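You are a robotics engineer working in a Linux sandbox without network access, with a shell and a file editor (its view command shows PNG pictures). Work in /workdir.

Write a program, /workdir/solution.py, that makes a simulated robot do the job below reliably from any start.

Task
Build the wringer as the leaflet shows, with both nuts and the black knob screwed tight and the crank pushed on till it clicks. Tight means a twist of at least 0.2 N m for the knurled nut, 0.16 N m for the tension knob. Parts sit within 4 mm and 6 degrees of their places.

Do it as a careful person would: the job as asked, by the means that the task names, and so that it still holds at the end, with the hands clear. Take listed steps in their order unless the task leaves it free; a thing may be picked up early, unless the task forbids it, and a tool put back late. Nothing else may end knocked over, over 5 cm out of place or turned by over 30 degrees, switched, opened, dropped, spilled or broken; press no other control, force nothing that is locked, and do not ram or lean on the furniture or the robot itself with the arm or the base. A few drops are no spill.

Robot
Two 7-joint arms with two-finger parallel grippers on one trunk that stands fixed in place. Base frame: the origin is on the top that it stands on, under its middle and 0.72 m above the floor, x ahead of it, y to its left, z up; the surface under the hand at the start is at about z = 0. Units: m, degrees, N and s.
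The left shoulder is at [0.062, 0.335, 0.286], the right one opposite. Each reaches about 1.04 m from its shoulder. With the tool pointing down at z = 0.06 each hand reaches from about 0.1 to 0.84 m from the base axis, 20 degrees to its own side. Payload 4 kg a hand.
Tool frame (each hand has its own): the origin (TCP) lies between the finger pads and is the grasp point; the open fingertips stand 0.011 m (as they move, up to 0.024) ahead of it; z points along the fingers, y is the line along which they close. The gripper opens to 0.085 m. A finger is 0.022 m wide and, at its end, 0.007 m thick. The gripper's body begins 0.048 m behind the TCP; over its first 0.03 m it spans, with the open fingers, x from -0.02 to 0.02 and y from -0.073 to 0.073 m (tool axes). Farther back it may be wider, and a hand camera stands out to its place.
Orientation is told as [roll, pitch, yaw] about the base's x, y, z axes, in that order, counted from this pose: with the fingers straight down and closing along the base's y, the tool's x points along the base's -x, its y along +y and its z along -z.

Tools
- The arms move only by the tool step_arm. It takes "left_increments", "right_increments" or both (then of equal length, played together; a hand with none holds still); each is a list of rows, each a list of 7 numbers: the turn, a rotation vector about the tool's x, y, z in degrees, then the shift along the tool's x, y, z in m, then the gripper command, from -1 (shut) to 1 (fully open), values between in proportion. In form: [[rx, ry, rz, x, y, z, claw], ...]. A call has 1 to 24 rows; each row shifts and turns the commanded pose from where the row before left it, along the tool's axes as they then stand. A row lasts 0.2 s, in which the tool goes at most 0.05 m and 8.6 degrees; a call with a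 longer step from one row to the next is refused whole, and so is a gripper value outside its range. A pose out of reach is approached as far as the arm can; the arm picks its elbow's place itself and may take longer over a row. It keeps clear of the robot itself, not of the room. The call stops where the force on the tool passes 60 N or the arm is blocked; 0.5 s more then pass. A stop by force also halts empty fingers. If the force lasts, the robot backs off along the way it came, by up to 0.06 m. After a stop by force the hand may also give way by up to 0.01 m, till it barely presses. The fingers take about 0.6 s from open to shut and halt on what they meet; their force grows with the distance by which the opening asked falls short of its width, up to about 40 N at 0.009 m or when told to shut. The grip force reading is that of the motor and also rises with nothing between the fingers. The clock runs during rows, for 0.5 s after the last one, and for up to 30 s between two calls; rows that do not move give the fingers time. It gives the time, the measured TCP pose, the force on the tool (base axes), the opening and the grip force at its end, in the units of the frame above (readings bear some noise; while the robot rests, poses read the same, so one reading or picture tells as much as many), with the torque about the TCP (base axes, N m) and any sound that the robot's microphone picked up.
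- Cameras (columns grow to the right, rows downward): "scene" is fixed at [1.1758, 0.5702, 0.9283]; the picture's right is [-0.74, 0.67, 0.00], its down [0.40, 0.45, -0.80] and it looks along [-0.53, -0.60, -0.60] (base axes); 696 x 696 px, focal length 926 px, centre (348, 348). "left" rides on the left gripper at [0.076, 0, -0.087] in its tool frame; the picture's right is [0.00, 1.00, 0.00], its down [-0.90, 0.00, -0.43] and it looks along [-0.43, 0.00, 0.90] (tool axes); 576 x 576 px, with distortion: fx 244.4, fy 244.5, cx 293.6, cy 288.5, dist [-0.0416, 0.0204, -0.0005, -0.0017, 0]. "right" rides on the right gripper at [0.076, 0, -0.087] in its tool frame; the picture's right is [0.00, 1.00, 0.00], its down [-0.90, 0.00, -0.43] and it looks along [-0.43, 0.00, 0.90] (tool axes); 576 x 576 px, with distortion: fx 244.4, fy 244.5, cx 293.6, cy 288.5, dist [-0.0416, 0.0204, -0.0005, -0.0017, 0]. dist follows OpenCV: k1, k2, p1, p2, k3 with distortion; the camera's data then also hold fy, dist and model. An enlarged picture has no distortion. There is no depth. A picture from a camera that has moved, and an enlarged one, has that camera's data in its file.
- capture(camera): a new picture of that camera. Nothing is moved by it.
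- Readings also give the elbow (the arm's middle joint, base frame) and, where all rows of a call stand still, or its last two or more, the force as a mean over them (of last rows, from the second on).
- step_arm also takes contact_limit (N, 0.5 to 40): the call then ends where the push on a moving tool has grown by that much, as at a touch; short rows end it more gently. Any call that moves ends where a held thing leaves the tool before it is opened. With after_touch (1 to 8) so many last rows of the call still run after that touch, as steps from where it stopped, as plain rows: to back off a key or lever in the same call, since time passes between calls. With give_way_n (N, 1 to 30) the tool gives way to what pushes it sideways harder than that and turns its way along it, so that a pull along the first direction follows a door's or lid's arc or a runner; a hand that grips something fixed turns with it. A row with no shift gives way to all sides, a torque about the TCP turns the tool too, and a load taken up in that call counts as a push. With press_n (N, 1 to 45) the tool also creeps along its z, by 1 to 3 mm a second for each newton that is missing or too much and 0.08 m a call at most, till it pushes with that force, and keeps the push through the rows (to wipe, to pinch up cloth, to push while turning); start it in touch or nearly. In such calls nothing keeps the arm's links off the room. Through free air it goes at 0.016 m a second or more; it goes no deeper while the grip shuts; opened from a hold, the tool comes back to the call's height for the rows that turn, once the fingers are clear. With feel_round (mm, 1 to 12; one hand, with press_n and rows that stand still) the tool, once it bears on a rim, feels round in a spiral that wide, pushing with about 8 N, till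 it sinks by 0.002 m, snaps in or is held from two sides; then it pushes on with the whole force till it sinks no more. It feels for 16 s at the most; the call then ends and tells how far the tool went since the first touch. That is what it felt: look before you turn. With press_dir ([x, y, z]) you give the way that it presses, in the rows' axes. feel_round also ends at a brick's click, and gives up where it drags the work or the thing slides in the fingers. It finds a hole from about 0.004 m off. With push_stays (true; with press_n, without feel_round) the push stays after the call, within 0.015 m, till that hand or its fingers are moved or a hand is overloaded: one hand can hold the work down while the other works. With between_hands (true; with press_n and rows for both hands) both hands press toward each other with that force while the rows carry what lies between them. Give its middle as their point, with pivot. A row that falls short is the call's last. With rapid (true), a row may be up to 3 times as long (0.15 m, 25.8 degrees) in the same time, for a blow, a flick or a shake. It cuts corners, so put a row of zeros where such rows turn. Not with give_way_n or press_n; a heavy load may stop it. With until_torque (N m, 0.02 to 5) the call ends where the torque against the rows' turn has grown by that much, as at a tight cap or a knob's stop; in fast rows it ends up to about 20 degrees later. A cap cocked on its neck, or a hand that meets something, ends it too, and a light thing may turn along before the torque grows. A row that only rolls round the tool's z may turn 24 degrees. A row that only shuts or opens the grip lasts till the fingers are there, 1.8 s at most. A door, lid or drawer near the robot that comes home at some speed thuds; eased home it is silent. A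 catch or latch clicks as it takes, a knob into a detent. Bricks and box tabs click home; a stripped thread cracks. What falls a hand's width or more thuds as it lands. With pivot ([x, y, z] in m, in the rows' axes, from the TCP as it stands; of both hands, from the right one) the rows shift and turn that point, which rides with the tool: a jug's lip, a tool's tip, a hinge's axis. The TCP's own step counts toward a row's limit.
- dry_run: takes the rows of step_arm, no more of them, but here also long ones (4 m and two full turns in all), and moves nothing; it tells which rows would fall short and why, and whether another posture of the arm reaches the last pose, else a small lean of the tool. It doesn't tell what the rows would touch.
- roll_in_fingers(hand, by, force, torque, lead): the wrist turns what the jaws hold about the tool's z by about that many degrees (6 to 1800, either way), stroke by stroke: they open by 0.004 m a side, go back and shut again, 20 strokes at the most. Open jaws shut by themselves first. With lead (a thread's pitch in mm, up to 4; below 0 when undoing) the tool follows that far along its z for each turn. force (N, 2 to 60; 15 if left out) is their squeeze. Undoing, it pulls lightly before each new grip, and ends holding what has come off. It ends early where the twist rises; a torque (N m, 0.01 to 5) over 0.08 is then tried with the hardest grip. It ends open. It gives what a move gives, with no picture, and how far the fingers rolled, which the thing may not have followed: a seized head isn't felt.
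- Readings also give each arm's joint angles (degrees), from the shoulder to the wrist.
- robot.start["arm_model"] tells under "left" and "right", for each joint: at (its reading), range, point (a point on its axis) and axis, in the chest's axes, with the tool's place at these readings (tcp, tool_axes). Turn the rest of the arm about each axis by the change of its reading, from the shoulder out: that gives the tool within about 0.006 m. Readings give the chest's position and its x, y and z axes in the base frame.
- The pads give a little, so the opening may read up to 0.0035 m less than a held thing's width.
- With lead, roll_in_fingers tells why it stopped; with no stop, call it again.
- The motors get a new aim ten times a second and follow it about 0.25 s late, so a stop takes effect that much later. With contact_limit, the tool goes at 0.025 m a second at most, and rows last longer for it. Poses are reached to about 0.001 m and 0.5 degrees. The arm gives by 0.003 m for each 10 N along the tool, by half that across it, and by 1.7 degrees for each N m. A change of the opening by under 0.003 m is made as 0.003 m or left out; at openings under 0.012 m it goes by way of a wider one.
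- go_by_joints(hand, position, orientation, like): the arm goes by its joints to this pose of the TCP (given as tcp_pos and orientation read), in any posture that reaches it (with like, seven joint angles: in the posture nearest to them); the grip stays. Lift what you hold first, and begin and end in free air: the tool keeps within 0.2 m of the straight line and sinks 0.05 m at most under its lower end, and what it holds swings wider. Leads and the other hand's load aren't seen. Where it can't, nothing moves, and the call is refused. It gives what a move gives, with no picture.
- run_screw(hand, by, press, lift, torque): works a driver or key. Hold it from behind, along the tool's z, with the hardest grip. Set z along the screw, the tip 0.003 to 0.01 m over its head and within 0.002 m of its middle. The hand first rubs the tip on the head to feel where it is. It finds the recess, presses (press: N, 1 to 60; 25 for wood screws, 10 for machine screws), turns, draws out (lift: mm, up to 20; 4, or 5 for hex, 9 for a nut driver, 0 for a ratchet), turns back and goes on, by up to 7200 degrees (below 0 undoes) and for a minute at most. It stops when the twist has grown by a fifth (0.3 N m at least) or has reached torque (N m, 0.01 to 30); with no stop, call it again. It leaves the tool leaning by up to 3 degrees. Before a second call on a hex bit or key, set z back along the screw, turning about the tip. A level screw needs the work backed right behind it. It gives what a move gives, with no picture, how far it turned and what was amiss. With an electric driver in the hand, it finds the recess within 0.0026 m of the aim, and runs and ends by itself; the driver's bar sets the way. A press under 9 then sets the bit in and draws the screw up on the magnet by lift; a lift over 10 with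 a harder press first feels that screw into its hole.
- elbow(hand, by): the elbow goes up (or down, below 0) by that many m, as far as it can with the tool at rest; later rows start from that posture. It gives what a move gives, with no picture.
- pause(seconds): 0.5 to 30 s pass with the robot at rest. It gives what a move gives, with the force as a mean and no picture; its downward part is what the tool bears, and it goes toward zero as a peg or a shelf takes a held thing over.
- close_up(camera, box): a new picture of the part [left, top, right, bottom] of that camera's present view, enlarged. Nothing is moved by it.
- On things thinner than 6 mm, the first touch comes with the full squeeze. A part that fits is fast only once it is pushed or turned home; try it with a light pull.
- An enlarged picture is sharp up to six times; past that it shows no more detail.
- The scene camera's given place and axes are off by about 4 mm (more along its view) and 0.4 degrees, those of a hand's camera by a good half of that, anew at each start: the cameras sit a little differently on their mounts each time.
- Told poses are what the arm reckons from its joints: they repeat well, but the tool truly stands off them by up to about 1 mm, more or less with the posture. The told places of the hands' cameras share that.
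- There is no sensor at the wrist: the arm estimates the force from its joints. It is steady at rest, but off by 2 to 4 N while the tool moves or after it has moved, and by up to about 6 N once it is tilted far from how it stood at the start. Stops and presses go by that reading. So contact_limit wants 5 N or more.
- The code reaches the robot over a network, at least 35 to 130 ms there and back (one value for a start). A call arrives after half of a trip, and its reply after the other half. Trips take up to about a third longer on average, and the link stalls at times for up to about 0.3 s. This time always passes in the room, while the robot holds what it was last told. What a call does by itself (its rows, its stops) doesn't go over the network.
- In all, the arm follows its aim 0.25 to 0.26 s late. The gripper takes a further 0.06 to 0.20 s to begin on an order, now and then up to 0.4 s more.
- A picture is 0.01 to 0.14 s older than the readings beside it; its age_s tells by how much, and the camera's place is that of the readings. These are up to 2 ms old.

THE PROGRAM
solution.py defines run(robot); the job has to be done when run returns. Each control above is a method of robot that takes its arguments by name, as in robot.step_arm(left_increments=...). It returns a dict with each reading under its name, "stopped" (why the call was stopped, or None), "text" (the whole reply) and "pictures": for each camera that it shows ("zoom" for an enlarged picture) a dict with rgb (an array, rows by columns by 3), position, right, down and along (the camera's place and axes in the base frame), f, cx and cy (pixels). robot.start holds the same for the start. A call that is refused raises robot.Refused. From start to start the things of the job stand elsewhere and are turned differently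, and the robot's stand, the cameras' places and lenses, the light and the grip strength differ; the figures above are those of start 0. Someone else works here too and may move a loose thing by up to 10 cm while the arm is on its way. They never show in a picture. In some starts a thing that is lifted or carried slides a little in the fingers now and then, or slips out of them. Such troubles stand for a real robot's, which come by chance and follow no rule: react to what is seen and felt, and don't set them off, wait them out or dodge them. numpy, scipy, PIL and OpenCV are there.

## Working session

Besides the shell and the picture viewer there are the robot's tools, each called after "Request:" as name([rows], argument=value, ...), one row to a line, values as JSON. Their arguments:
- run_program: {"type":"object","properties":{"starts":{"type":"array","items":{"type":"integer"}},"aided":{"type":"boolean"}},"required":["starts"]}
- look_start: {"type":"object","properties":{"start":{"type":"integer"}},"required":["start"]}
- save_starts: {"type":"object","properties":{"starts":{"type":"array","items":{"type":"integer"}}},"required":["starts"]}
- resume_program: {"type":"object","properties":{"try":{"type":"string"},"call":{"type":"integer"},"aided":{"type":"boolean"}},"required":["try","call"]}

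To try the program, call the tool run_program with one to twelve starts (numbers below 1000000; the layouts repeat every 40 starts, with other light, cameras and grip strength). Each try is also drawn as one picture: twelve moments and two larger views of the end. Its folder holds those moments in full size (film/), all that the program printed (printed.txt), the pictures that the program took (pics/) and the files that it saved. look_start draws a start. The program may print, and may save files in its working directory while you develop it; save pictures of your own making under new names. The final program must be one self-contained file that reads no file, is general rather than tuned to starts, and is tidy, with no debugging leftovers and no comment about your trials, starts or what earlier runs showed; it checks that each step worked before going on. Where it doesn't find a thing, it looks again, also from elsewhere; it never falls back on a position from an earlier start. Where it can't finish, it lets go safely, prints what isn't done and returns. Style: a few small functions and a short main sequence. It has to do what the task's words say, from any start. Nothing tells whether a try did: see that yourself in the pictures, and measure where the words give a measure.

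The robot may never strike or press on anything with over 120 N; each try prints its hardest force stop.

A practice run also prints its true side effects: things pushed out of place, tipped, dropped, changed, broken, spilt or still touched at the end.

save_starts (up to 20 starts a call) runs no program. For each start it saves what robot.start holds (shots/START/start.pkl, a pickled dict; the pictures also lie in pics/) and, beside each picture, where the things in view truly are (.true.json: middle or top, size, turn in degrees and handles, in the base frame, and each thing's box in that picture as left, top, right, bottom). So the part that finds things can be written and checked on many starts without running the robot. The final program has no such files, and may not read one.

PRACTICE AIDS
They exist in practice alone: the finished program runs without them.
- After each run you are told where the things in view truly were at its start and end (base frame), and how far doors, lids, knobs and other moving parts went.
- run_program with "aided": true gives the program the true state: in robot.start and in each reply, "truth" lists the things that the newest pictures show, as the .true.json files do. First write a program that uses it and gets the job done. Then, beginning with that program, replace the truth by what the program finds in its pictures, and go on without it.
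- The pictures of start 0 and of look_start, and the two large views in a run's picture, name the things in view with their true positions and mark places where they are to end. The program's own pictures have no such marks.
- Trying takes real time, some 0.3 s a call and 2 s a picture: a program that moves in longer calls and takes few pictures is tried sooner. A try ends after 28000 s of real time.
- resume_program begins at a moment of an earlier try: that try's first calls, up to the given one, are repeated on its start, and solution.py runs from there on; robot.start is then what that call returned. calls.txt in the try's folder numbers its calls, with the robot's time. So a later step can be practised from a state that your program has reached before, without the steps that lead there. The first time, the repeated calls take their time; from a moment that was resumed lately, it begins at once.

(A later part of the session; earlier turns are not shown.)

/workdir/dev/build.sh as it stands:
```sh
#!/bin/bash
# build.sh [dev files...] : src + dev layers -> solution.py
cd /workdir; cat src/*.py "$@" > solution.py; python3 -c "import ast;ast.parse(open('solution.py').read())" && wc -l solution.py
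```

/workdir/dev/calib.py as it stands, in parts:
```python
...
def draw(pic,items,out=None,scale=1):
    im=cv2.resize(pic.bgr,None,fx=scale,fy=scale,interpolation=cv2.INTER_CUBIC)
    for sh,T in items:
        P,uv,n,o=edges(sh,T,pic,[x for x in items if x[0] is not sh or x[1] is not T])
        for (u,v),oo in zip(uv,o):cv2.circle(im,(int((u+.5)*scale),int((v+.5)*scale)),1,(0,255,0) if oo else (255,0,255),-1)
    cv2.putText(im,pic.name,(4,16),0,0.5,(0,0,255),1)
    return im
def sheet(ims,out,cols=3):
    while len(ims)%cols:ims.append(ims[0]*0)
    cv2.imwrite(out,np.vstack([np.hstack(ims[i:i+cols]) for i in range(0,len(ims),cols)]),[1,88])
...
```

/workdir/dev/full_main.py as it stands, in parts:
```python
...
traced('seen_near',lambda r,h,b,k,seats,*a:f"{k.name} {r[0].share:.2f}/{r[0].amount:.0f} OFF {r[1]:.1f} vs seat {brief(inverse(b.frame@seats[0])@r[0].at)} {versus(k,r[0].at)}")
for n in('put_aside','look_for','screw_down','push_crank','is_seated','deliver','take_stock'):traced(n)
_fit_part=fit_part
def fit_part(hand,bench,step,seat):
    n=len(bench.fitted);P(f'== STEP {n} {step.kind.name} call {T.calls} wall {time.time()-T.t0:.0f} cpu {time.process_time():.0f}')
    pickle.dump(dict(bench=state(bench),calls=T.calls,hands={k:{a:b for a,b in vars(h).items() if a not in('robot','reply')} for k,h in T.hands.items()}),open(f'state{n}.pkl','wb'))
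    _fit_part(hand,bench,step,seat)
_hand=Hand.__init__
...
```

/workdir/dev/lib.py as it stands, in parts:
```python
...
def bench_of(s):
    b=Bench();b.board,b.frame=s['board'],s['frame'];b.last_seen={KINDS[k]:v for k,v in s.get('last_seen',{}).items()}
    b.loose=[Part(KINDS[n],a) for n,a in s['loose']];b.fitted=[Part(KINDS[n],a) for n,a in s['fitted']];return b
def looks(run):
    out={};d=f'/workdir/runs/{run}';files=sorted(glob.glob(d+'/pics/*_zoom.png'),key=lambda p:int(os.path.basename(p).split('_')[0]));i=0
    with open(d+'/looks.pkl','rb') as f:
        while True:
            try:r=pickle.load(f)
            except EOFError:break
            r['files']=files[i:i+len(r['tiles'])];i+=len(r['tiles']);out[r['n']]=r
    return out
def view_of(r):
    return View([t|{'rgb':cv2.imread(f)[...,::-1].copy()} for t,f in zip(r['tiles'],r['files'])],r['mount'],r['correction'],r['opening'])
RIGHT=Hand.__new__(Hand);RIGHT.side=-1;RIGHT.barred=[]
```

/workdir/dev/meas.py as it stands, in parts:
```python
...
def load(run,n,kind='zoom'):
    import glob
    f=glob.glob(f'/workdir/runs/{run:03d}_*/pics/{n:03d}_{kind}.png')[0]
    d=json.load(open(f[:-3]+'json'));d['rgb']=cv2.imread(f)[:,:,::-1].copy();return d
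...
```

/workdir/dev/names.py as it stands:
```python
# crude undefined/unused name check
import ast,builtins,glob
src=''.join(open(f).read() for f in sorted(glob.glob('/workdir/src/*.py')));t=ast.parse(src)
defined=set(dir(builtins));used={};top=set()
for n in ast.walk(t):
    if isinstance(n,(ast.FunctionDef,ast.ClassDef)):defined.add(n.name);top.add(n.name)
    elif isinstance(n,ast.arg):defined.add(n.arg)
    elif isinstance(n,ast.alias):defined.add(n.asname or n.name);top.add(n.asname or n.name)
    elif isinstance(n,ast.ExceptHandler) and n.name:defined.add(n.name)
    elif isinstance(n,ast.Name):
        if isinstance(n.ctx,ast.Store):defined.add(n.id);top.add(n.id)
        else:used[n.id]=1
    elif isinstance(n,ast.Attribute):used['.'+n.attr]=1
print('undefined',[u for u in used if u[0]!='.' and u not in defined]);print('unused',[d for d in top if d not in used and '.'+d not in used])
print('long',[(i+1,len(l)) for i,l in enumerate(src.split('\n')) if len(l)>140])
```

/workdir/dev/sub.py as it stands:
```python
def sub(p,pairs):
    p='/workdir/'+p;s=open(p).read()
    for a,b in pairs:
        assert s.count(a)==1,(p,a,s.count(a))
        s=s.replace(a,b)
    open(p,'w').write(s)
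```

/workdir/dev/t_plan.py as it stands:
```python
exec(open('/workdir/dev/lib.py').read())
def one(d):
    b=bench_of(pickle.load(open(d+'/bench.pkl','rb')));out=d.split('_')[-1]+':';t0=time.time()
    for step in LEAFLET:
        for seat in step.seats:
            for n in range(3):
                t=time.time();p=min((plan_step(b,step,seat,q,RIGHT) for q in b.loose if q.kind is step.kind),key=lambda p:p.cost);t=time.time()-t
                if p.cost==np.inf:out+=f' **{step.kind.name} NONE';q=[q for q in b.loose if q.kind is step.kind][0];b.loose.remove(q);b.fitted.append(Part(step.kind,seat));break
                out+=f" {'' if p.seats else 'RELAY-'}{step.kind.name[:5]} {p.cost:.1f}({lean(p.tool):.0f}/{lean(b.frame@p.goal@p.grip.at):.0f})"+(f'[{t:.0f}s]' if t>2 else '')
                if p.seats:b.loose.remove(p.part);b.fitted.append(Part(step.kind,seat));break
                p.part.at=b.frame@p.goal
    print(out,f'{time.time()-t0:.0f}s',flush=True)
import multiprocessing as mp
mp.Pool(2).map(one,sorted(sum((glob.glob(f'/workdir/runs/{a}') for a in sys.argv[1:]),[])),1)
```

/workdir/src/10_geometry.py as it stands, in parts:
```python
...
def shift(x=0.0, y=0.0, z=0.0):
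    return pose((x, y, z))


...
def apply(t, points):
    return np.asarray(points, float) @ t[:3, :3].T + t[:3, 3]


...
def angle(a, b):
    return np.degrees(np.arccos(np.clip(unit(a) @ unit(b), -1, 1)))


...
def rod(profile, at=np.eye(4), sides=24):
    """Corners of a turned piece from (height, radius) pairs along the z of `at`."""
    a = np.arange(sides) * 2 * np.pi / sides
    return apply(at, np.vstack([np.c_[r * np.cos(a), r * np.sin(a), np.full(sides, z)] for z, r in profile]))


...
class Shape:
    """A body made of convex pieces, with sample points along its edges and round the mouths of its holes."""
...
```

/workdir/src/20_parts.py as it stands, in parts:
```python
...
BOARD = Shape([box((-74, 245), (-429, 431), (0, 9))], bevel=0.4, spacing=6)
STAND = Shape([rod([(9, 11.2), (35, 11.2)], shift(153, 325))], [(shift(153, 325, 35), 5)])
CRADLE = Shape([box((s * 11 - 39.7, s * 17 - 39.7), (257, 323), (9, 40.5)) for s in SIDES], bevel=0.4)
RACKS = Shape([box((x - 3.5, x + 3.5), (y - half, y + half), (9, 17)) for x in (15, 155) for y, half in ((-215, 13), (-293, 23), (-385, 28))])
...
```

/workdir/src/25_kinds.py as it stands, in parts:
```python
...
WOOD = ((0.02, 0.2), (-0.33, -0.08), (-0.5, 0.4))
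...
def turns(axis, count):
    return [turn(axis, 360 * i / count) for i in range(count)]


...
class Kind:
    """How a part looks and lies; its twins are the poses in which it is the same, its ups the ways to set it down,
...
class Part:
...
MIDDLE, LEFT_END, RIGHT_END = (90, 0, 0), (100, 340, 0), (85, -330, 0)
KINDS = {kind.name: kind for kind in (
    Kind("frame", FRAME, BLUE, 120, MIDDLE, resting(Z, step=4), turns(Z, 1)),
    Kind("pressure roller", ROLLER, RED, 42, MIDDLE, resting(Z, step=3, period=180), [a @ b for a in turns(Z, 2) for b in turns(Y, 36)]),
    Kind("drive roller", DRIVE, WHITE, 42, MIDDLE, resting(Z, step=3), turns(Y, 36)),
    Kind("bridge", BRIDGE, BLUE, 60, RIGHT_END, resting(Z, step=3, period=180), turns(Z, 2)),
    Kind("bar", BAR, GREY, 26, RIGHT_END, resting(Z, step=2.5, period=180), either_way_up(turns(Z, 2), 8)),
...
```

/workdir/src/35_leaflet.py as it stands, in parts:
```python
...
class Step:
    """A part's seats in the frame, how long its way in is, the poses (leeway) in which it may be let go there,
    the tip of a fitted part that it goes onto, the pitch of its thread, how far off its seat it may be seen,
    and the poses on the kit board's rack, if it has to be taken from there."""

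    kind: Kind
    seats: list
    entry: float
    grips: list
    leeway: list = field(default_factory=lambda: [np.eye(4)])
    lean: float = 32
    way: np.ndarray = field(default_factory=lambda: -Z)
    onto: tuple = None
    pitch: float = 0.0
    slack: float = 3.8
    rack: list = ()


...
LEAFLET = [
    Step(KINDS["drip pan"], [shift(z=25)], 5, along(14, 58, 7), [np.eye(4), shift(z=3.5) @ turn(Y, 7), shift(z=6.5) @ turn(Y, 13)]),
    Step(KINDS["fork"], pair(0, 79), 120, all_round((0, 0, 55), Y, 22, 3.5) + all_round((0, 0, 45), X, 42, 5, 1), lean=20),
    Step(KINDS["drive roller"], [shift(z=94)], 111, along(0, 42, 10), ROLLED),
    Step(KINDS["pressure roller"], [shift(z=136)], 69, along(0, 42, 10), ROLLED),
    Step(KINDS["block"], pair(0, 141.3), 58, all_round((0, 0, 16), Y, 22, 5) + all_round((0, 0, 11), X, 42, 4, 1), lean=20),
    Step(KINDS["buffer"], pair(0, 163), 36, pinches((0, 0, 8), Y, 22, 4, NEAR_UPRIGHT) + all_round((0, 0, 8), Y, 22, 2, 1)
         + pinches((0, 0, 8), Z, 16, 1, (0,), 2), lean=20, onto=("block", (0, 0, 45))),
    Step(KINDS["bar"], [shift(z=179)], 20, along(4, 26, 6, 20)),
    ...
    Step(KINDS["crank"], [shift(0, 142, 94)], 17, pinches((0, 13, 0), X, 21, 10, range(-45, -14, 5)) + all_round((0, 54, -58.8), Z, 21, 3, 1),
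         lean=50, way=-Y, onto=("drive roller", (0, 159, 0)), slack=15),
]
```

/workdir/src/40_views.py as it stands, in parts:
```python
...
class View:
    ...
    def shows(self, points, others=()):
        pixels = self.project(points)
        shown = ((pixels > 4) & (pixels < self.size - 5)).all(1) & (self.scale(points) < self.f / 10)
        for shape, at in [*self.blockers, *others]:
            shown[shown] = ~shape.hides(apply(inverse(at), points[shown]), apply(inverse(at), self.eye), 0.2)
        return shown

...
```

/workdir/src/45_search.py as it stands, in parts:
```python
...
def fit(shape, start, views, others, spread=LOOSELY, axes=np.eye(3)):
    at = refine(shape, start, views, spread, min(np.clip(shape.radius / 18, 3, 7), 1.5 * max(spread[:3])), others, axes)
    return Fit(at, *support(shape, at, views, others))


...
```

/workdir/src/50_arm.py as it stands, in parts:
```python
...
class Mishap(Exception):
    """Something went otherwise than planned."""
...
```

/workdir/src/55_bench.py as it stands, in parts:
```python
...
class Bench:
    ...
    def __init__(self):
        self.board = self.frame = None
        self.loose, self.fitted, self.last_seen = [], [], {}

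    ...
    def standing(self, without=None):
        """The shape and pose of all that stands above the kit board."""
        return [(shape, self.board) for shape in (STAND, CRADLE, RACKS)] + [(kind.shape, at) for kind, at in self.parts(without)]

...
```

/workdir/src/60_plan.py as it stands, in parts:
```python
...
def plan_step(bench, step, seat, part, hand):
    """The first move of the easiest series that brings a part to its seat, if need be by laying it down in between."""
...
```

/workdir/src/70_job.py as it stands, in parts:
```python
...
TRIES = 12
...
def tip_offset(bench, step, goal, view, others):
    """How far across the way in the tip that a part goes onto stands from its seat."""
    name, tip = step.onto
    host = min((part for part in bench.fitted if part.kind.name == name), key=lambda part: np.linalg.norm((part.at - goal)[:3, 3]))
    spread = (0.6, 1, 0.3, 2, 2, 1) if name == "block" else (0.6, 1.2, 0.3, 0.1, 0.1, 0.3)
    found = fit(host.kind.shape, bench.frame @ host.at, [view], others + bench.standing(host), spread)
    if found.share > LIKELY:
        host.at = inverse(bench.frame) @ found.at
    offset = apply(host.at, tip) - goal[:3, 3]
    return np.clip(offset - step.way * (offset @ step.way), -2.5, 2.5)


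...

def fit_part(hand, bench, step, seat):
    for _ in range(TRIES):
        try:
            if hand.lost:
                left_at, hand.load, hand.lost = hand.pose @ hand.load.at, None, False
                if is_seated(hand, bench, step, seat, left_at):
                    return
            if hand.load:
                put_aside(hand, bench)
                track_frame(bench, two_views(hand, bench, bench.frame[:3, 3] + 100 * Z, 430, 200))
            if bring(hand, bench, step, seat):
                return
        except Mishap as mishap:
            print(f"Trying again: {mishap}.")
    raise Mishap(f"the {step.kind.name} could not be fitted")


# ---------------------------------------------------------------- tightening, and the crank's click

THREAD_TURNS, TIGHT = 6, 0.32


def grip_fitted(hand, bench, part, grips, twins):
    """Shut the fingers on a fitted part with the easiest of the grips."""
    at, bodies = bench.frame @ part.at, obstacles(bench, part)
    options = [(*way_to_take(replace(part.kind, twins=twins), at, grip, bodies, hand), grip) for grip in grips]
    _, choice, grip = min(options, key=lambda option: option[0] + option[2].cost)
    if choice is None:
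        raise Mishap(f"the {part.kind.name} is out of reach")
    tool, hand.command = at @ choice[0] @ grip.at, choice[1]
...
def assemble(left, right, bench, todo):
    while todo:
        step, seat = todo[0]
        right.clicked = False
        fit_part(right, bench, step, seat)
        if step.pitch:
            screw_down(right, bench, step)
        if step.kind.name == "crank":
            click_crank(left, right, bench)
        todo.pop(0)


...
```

```bash
cd /workdir && cat > dev/t_stand.py <<'EOF'
exec(open('/workdir/dev/lib.py').read())
ims=[];R=[]
for d in sorted(sum((glob.glob('/workdir/runs/'+a) for a in sys.argv[1:]),[])):
    run=os.path.basename(d);L=looks(run);k=0
    s0=[t for t in L[1]['truth']+L[2]['truth']+L[3]['truth'] if t['name']=='drive roller'][0];true=np.r_[np.round((np.array(s0['centre'])-(0.141,0.009,0))*100)[:2]*10,0]
    for n,r in L.items():
        if r['tag'] not in('sight','inspect') or r['state']['board'] is None:continue
        b=bench_of(r['state']);c=apply(b.board,(153,325,30));t=r['tiles'][0]
        if np.linalg.norm(np.array(t['position'])*1000-c)>260:continue
        v=view_of(r);oth=[x for x in b.standing() if x[0] is not STAND]
        if not v.shows(apply(b.board,STAND.corners),oth).all():continue
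        f=fit(STAND,b.board,[v],oth,(2,2,0.5,0.02,0.02,0.02));e=apply(f.at,(153,325,35))-true-(153,325,35)
        print(run,n,f'{f.share:.2f}/{f.amount:.0f}','prior',apply(b.board,(153,325,35))-true-(153,325,35),'fit',e)
        if k<1:ims.append(draw(v,[(STAND,f.at)],f'{run}:{n}',(c-(0,0,6),24),400));k+=1
sheet(ims[:8])
EOF
python3 dev/t_stand.py '022_*' '021_*' | head -50; cat > dev/finds.py <<'EOF'
import sys,glob,re,collections,numpy as np
S=collections.defaultdict(lambda:([],[]))
for f in sorted(sum((glob.glob(f'/workdir/runs/{a}/log.txt') for a in sys.argv[1:]),[])):
    for l in open(f):
        m=re.match(r'  find \(\S+\) (\D+) ([\d.]+)/(\d+) .*err\[([^\]]*)\]',l)
        if m:S[m[1]][int(np.linalg.norm(np.array(m[4].split(),float))>9)].append(((float(m[2])-.35)*float(m[3])**.5,f'{m[2]}/{m[3]}'))
for k,(g,b) in S.items():print(f'{k:16}',len(g),'good lowest',[f'{a:.1f} {s}' for a,s in sorted(g)[:4]],'| bad',len(b),[f'{a:.1f} {s}' for a,s in sorted(b)[::-1][:5]])
EOF
python3 dev/finds.py '02[012]_*'
```

```text
021_start14 28 0.54/18 prior [-1.6  0.3  0. ] fit [-0.3  1.2 -0.1]
021_start25 79 0.58/18 prior [0. 1. 0.] fit [-0.4  2.4  0.1]
021_start29 37 0.54/15 prior [-1.6  0.1 -0. ] fit [ 0.6 -2.3  1.3]
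021_start6 32 0.57/18 prior [-1.1  0.3 -0. ] fit [-1.9  0.5 -0. ]
022_start17 59 0.61/18 prior [ 0.1  0.5 -0. ] fit [-1.4 -0.1 -0.1]
022_start17 74 0.46/18 prior [ 0.1  0.5 -0. ] fit [-0.7  2.3  0. ]
022_start20 68 0.47/18 prior [ 0.9 -0.8  0. ] fit [-0.7  1.5  0.1]
022_start26 74 0.46/18 prior [-0.6  1.   0. ] fit [-1.7  2.6  0.1]
022_start27 77 0.60/18 prior [-1.3 -1.1  0. ] fit [0.1 1.4 0. ]
pressure roller  29 good lowest ['1.2 0.50/64', '1.3 0.51/64', '2.2 0.63/63', '2.3 0.64/63'] | bad 1 ['0.9 0.46/64']
drive roller     30 good lowest ['1.6 0.54/67', '1.6 0.55/67', '2.4 0.64/68', '2.5 0.66/67'] | bad 0 []
bridge           33 good lowest ['1.4 0.53/60', '1.9 0.59/61', '2.4 0.65/62', '2.7 0.69/63'] | bad 0 []
bar              29 good lowest ['2.3 0.67/53', '2.5 0.70/53', '2.7 0.72/53', '2.7 0.72/53'] | bad 2 ['1.5 0.59/37', '0.9 0.48/44']
feed board       30 good lowest ['2.4 0.67/56', '2.5 0.69/56', '2.5 0.69/56', '2.6 0.70/56'] | bad 0 []
drip pan         31 good lowest ['2.3 0.64/61', '2.4 0.67/54', '2.4 0.66/61', '2.4 0.67/58'] | bad 0 []
crank            31 good lowest ['2.5 0.70/52', '2.6 0.71/52', '2.6 0.71/52', '2.8 0.74/52'] | bad 0 []
fork             62 good lowest ['2.9 0.73/59', '3.4 0.77/67', '3.6 0.82/58', '3.6 0.81/61'] | bad 0 []
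knob             63 good lowest ['-0.5 0.28/51', '1.0 0.47/72', '1.1 0.48/76', '1.3 0.51/71'] | bad 43 ['1.8 0.76/20', '1.3 0.56/41', '1.3 0.58/31', '1.2 0.67/14', '1.2 0.72/10']
block            60 good lowest ['2.7 0.70/58', '2.8 0.72/58', '2.9 0.74/57', '3.0 0.74/58'] | bad 0 []
buffer           65 good lowest ['1.9 0.63/44', '2.5 0.73/43', '2.7 0.76/44', '3.1 0.84/40'] | bad 1 ['1.1 0.73/9']
nut              63 good lowest ['1.9 0.88/13', '2.0 0.66/40', '2.0 0.68/37', '2.0 0.66/42'] | bad 0 []
```

View /tmp/m.jpg

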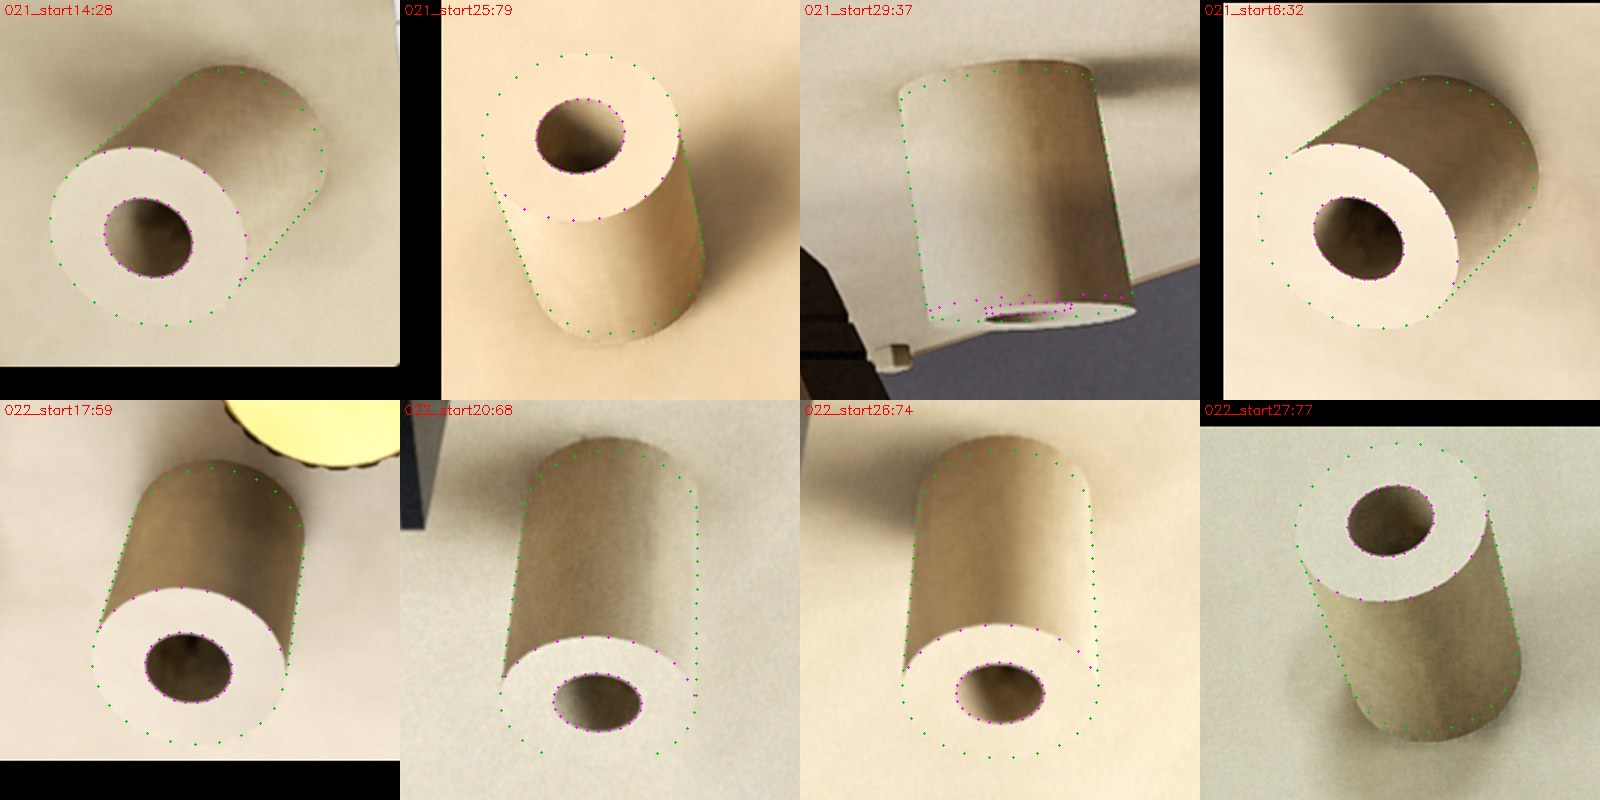

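```bash
cd /workdir && python3 - <<'EOF'
exec(open('dev/sub.py').read())
sub('src/20_parts.py',[("STAND = Shape([rod([(9, 11.2), (35, 11.2)], shift(153, 325))], [(shift(153, 325, 35), 5)])","HOLDER = Shape([rod([(0, 11), (28, 11)])], [(shift(z=28), 4.9)])")])
sub('src/25_kinds.py',[('''    Kind("pressure roller",''','''    Kind("holder", HOLDER, WOOD, 22, LEFT_END, [], turns(Z, 1)),
    Kind("pressure roller",''')])
sub('src/35_leaflet.py',[
('''    the tip of a fitted part that it goes onto, the pitch of its thread, how far off its seat it may be seen,
    and the poses on the kit board's rack, if it has to be taken from there."""''',
'''    the fitted part that it goes onto (name, tip and play), the pitch of its thread, how far off its seat it may be seen,
    and the poses on the kit board's rack, if it has to be taken from there."""'''),
('''onto=("block", (0, 0, 45))),''','''onto=("block", (0, 0, 45), (0.6, 1, 0.3, 2, 2, 1))),'''),
('''onto=("drive roller", (0, 159, 0)), slack=15),
]''','''onto=("drive roller", (0, 159, 0), (0.6, 1.2, 0.3, 0.1, 0.1, 0.3)), slack=15),
]
HOLDER_AT = shift(153, 325, 9)
STOW = replace(next(step for step in LEAFLET if step.kind.name == "knob"), seats=[HOLDER_AT @ shift(z=4)], entry=24,
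               onto=("holder", (0, 0, 28), (2, 2, 0.5, 0.1, 0.1, 0.1)), slack=8)'''),
])
sub('src/55_bench.py',[("self.loose, self.fitted, self.last_seen = [], [], {}",'self.loose, self.fitted, self.last_seen = [], [Part(KINDS["holder"], HOLDER_AT)], {}'),
("for shape in (STAND, CRADLE, RACKS)]","for shape in (CRADLE, RACKS)]")])
sub('src/70_job.py',[
('''    name, tip = step.onto
''','''    name, tip, play = step.onto
'''),
('''    spread = (0.6, 1, 0.3, 2, 2, 1) if name == "block" else (0.6, 1.2, 0.3, 0.1, 0.1, 0.3)
    found = fit(host.kind.shape, bench.frame @ host.at, [view], others + bench.standing(host), spread)
''','''    found = fit(host.kind.shape, bench.frame @ host.at, [view], others + bench.standing(host), play)
'''),
("np.clip(offset - step.way * (offset @ step.way), -2.5, 2.5)","np.clip(offset - step.way * (offset @ step.way), -3, 3)"),
('''def fit_part(hand, bench, step, seat):
    for _ in range(TRIES):''','''def fit_part(hand, bench, step, seat, tries=TRIES):
    for _ in range(tries):'''),
('''    raise Mishap(f"the {step.kind.name} could not be fitted")
''','''    raise Mishap(f"the {step.kind.name} could not be fitted")


def stow_knob(hand, bench):
    """Stand the knob in its holder if it lies where it could roll off the table; False if that has to wait for room."""
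    knob = next((part for part in bench.loose if part.kind is STOW.kind), None)
    if knob is None or not 30 < angle(knob.at[:3, 2], Z) < 150:
        return True
    if plan_step(bench, STOW, STOW.seats[0], knob, hand).cost > 30:
        return False
    with suppress(Mishap):
        fit_part(hand, bench, STOW, STOW.seats[0], tries=5)
        bench.loose.append(Part(STOW.kind, bench.frame @ bench.fitted.pop().at))
    return True
'''),
('''    while todo:
        step, seat = todo[0]
''','''    stowed = False
    while todo:
        stowed = stowed or stow_knob(right, bench)
        step, seat = todo[0]
'''),
])
sub('dev/full_main.py',[('''def fit_part(hand,bench,step,seat):
    n=len(bench.fitted);''','''def fit_part(hand,bench,step,seat,**k):
    n='stow' if step is STOW else len(bench.fitted)-1;'''),("    _fit_part(hand,bench,step,seat)","    _fit_part(hand,bench,step,seat,**k)"),("'deliver','take_stock')","'deliver','take_stock','stow_knob')")])
sub('dev/lib.py',[("b.fitted=[Part(KINDS[n],a) for n,a in s['fitted']];return b","b.fitted+=[Part(KINDS[n],a) for n,a in s['fitted'] if n!='holder'];return b")])
EOF
grep -n 'STAND\b' src/*.py dev/t_plan.py dev/t_hard.py dev/t_drop.py
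cat > dev/t_stow.py <<'EOF'
exec(open('/workdir/dev/lib.py').read())
import multiprocessing as mp
def one(d):
    out=os.path.basename(d)
    for n in range(8):
        b=bench_of(pickle.load(open(f'{d}/state{n}.pkl','rb'))['bench']);k=next(p for p in b.loose if p.kind.name=='knob');t=time.time()
        if angle(k.at[:3,2],Z)<30:return out+' stands'
        p=plan_step(b,STOW,STOW.seats[0],k,RIGHT);out+=f' {n}:{p.cost:.1f}{"" if p.seats else "R"}[{time.time()-t:.0f}s]'
        if p.cost<30:break
    return out
for l in mp.Pool(2).map(one,sorted(glob.glob('/workdir/runs/02[012]_*')),1):print(l)
EOF
python3 dev/t_stow.py
sed -i 's/oth=\[x for x in b.standing() if x\[0\] is not STAND\]/oth=[x for x in b.standing() if x[0] is not HOLDER];b.board=b.board@HOLDER_AT;STAND=HOLDER/; s/apply(f.at,(153,325,35))-true-(153,325,35)/apply(f.at,(0,0,28))-true-(153,325,37)/; s/apply(b.board,(153,325,35))-true-(153,325,35)/apply(b.board,(0,0,28))-true-(153,325,37)/' dev/t_stand.py; python3 dev/t_stand.py '022_*' '021_*'
```

```text
020_start0 0:20.3[0s]
020_start1 0:12.6[0s]
020_start12 stands
020_start19 0:24.4R[0s]
020_start2 0:17.6[0s]
020_start25 0:12.7[0s]
020_start29 0:27.8R[1s]
020_start30 0:31.4R[2s] 1:25.5R[0s]
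020_start34 0:25.8R[1s]
020_start4 0:7.0[0s]
021_start10 0:infR[0s] 1:24.3R[1s]
021_start11 0:24.5R[0s]
021_start13 0:24.3R[0s]
021_start14 0:12.9[0s]
021_start15 stands
021_start16 0:13.1[0s]
021_start25 0:12.7[0s]
021_start29 0:28.0R[1s]
021_start6 0:28.6R[1s]
021_start8 0:24.7R[1s]
022_start17 0:24.5R[1s]
022_start18 0:12.0[0s]
022_start20 0:26.4R[1s]
022_start21 stands
022_start22 0:23.9R[0s]
022_start23 stands
022_start24 stands
022_start26 0:25.8R[1s]
022_start27 0:31.1R[1s] 1:32.9R[1s] 2:27.0[1s]
022_start28 0:21.7[0s]
021_start10 68 0.80/18 prior [ 1.5 -0.6  0. ] fit [ 0.3 -0.6  0. ]
021_start14 28 0.63/18 prior [-1.6  0.3  0. ] fit [-0.6 -0.2  0.1]
021_start25 79 0.67/18 prior [0. 1. 0.] fit [-0.2  0.9  0.2]
021_start29 37 0.78/16 prior [-1.6  0.1 -0. ] fit [ 0.  -1.   0.4]
021_start6 32 0.69/19 prior [-1.1  0.3 -0. ] fit [-0.8 -0.2  0.1]
022_start17 58 0.84/19 prior [ 0.1  0.5 -0. ] fit [ 0.2  0.1 -0. ]
022_start17 59 0.75/19 prior [ 0.1  0.5 -0. ] fit [ 0.2  0.2 -0. ]
022_start17 74 0.62/19 prior [ 0.1  0.5 -0. ] fit [ 0.3  0.  -0.2]
022_start26 74 0.60/19 prior [-0.6  1.   0. ] fit [-0.5  0.4  0. ]
022_start27 77 0.74/18 prior [-1.3 -1.1  0. ] fit [ 0.4 -0.4  0.1]
```

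```bash
cd /workdir && python3 dev/names.py; dev/build.sh dev/trace.py dev/full_main.py
```

```text
undefined []
unused ['_', '__init__', 'run']
long [(225, 142), (467, 142), (1121, 142), (1163, 142), (1191, 142)]
1707 solution.py
```

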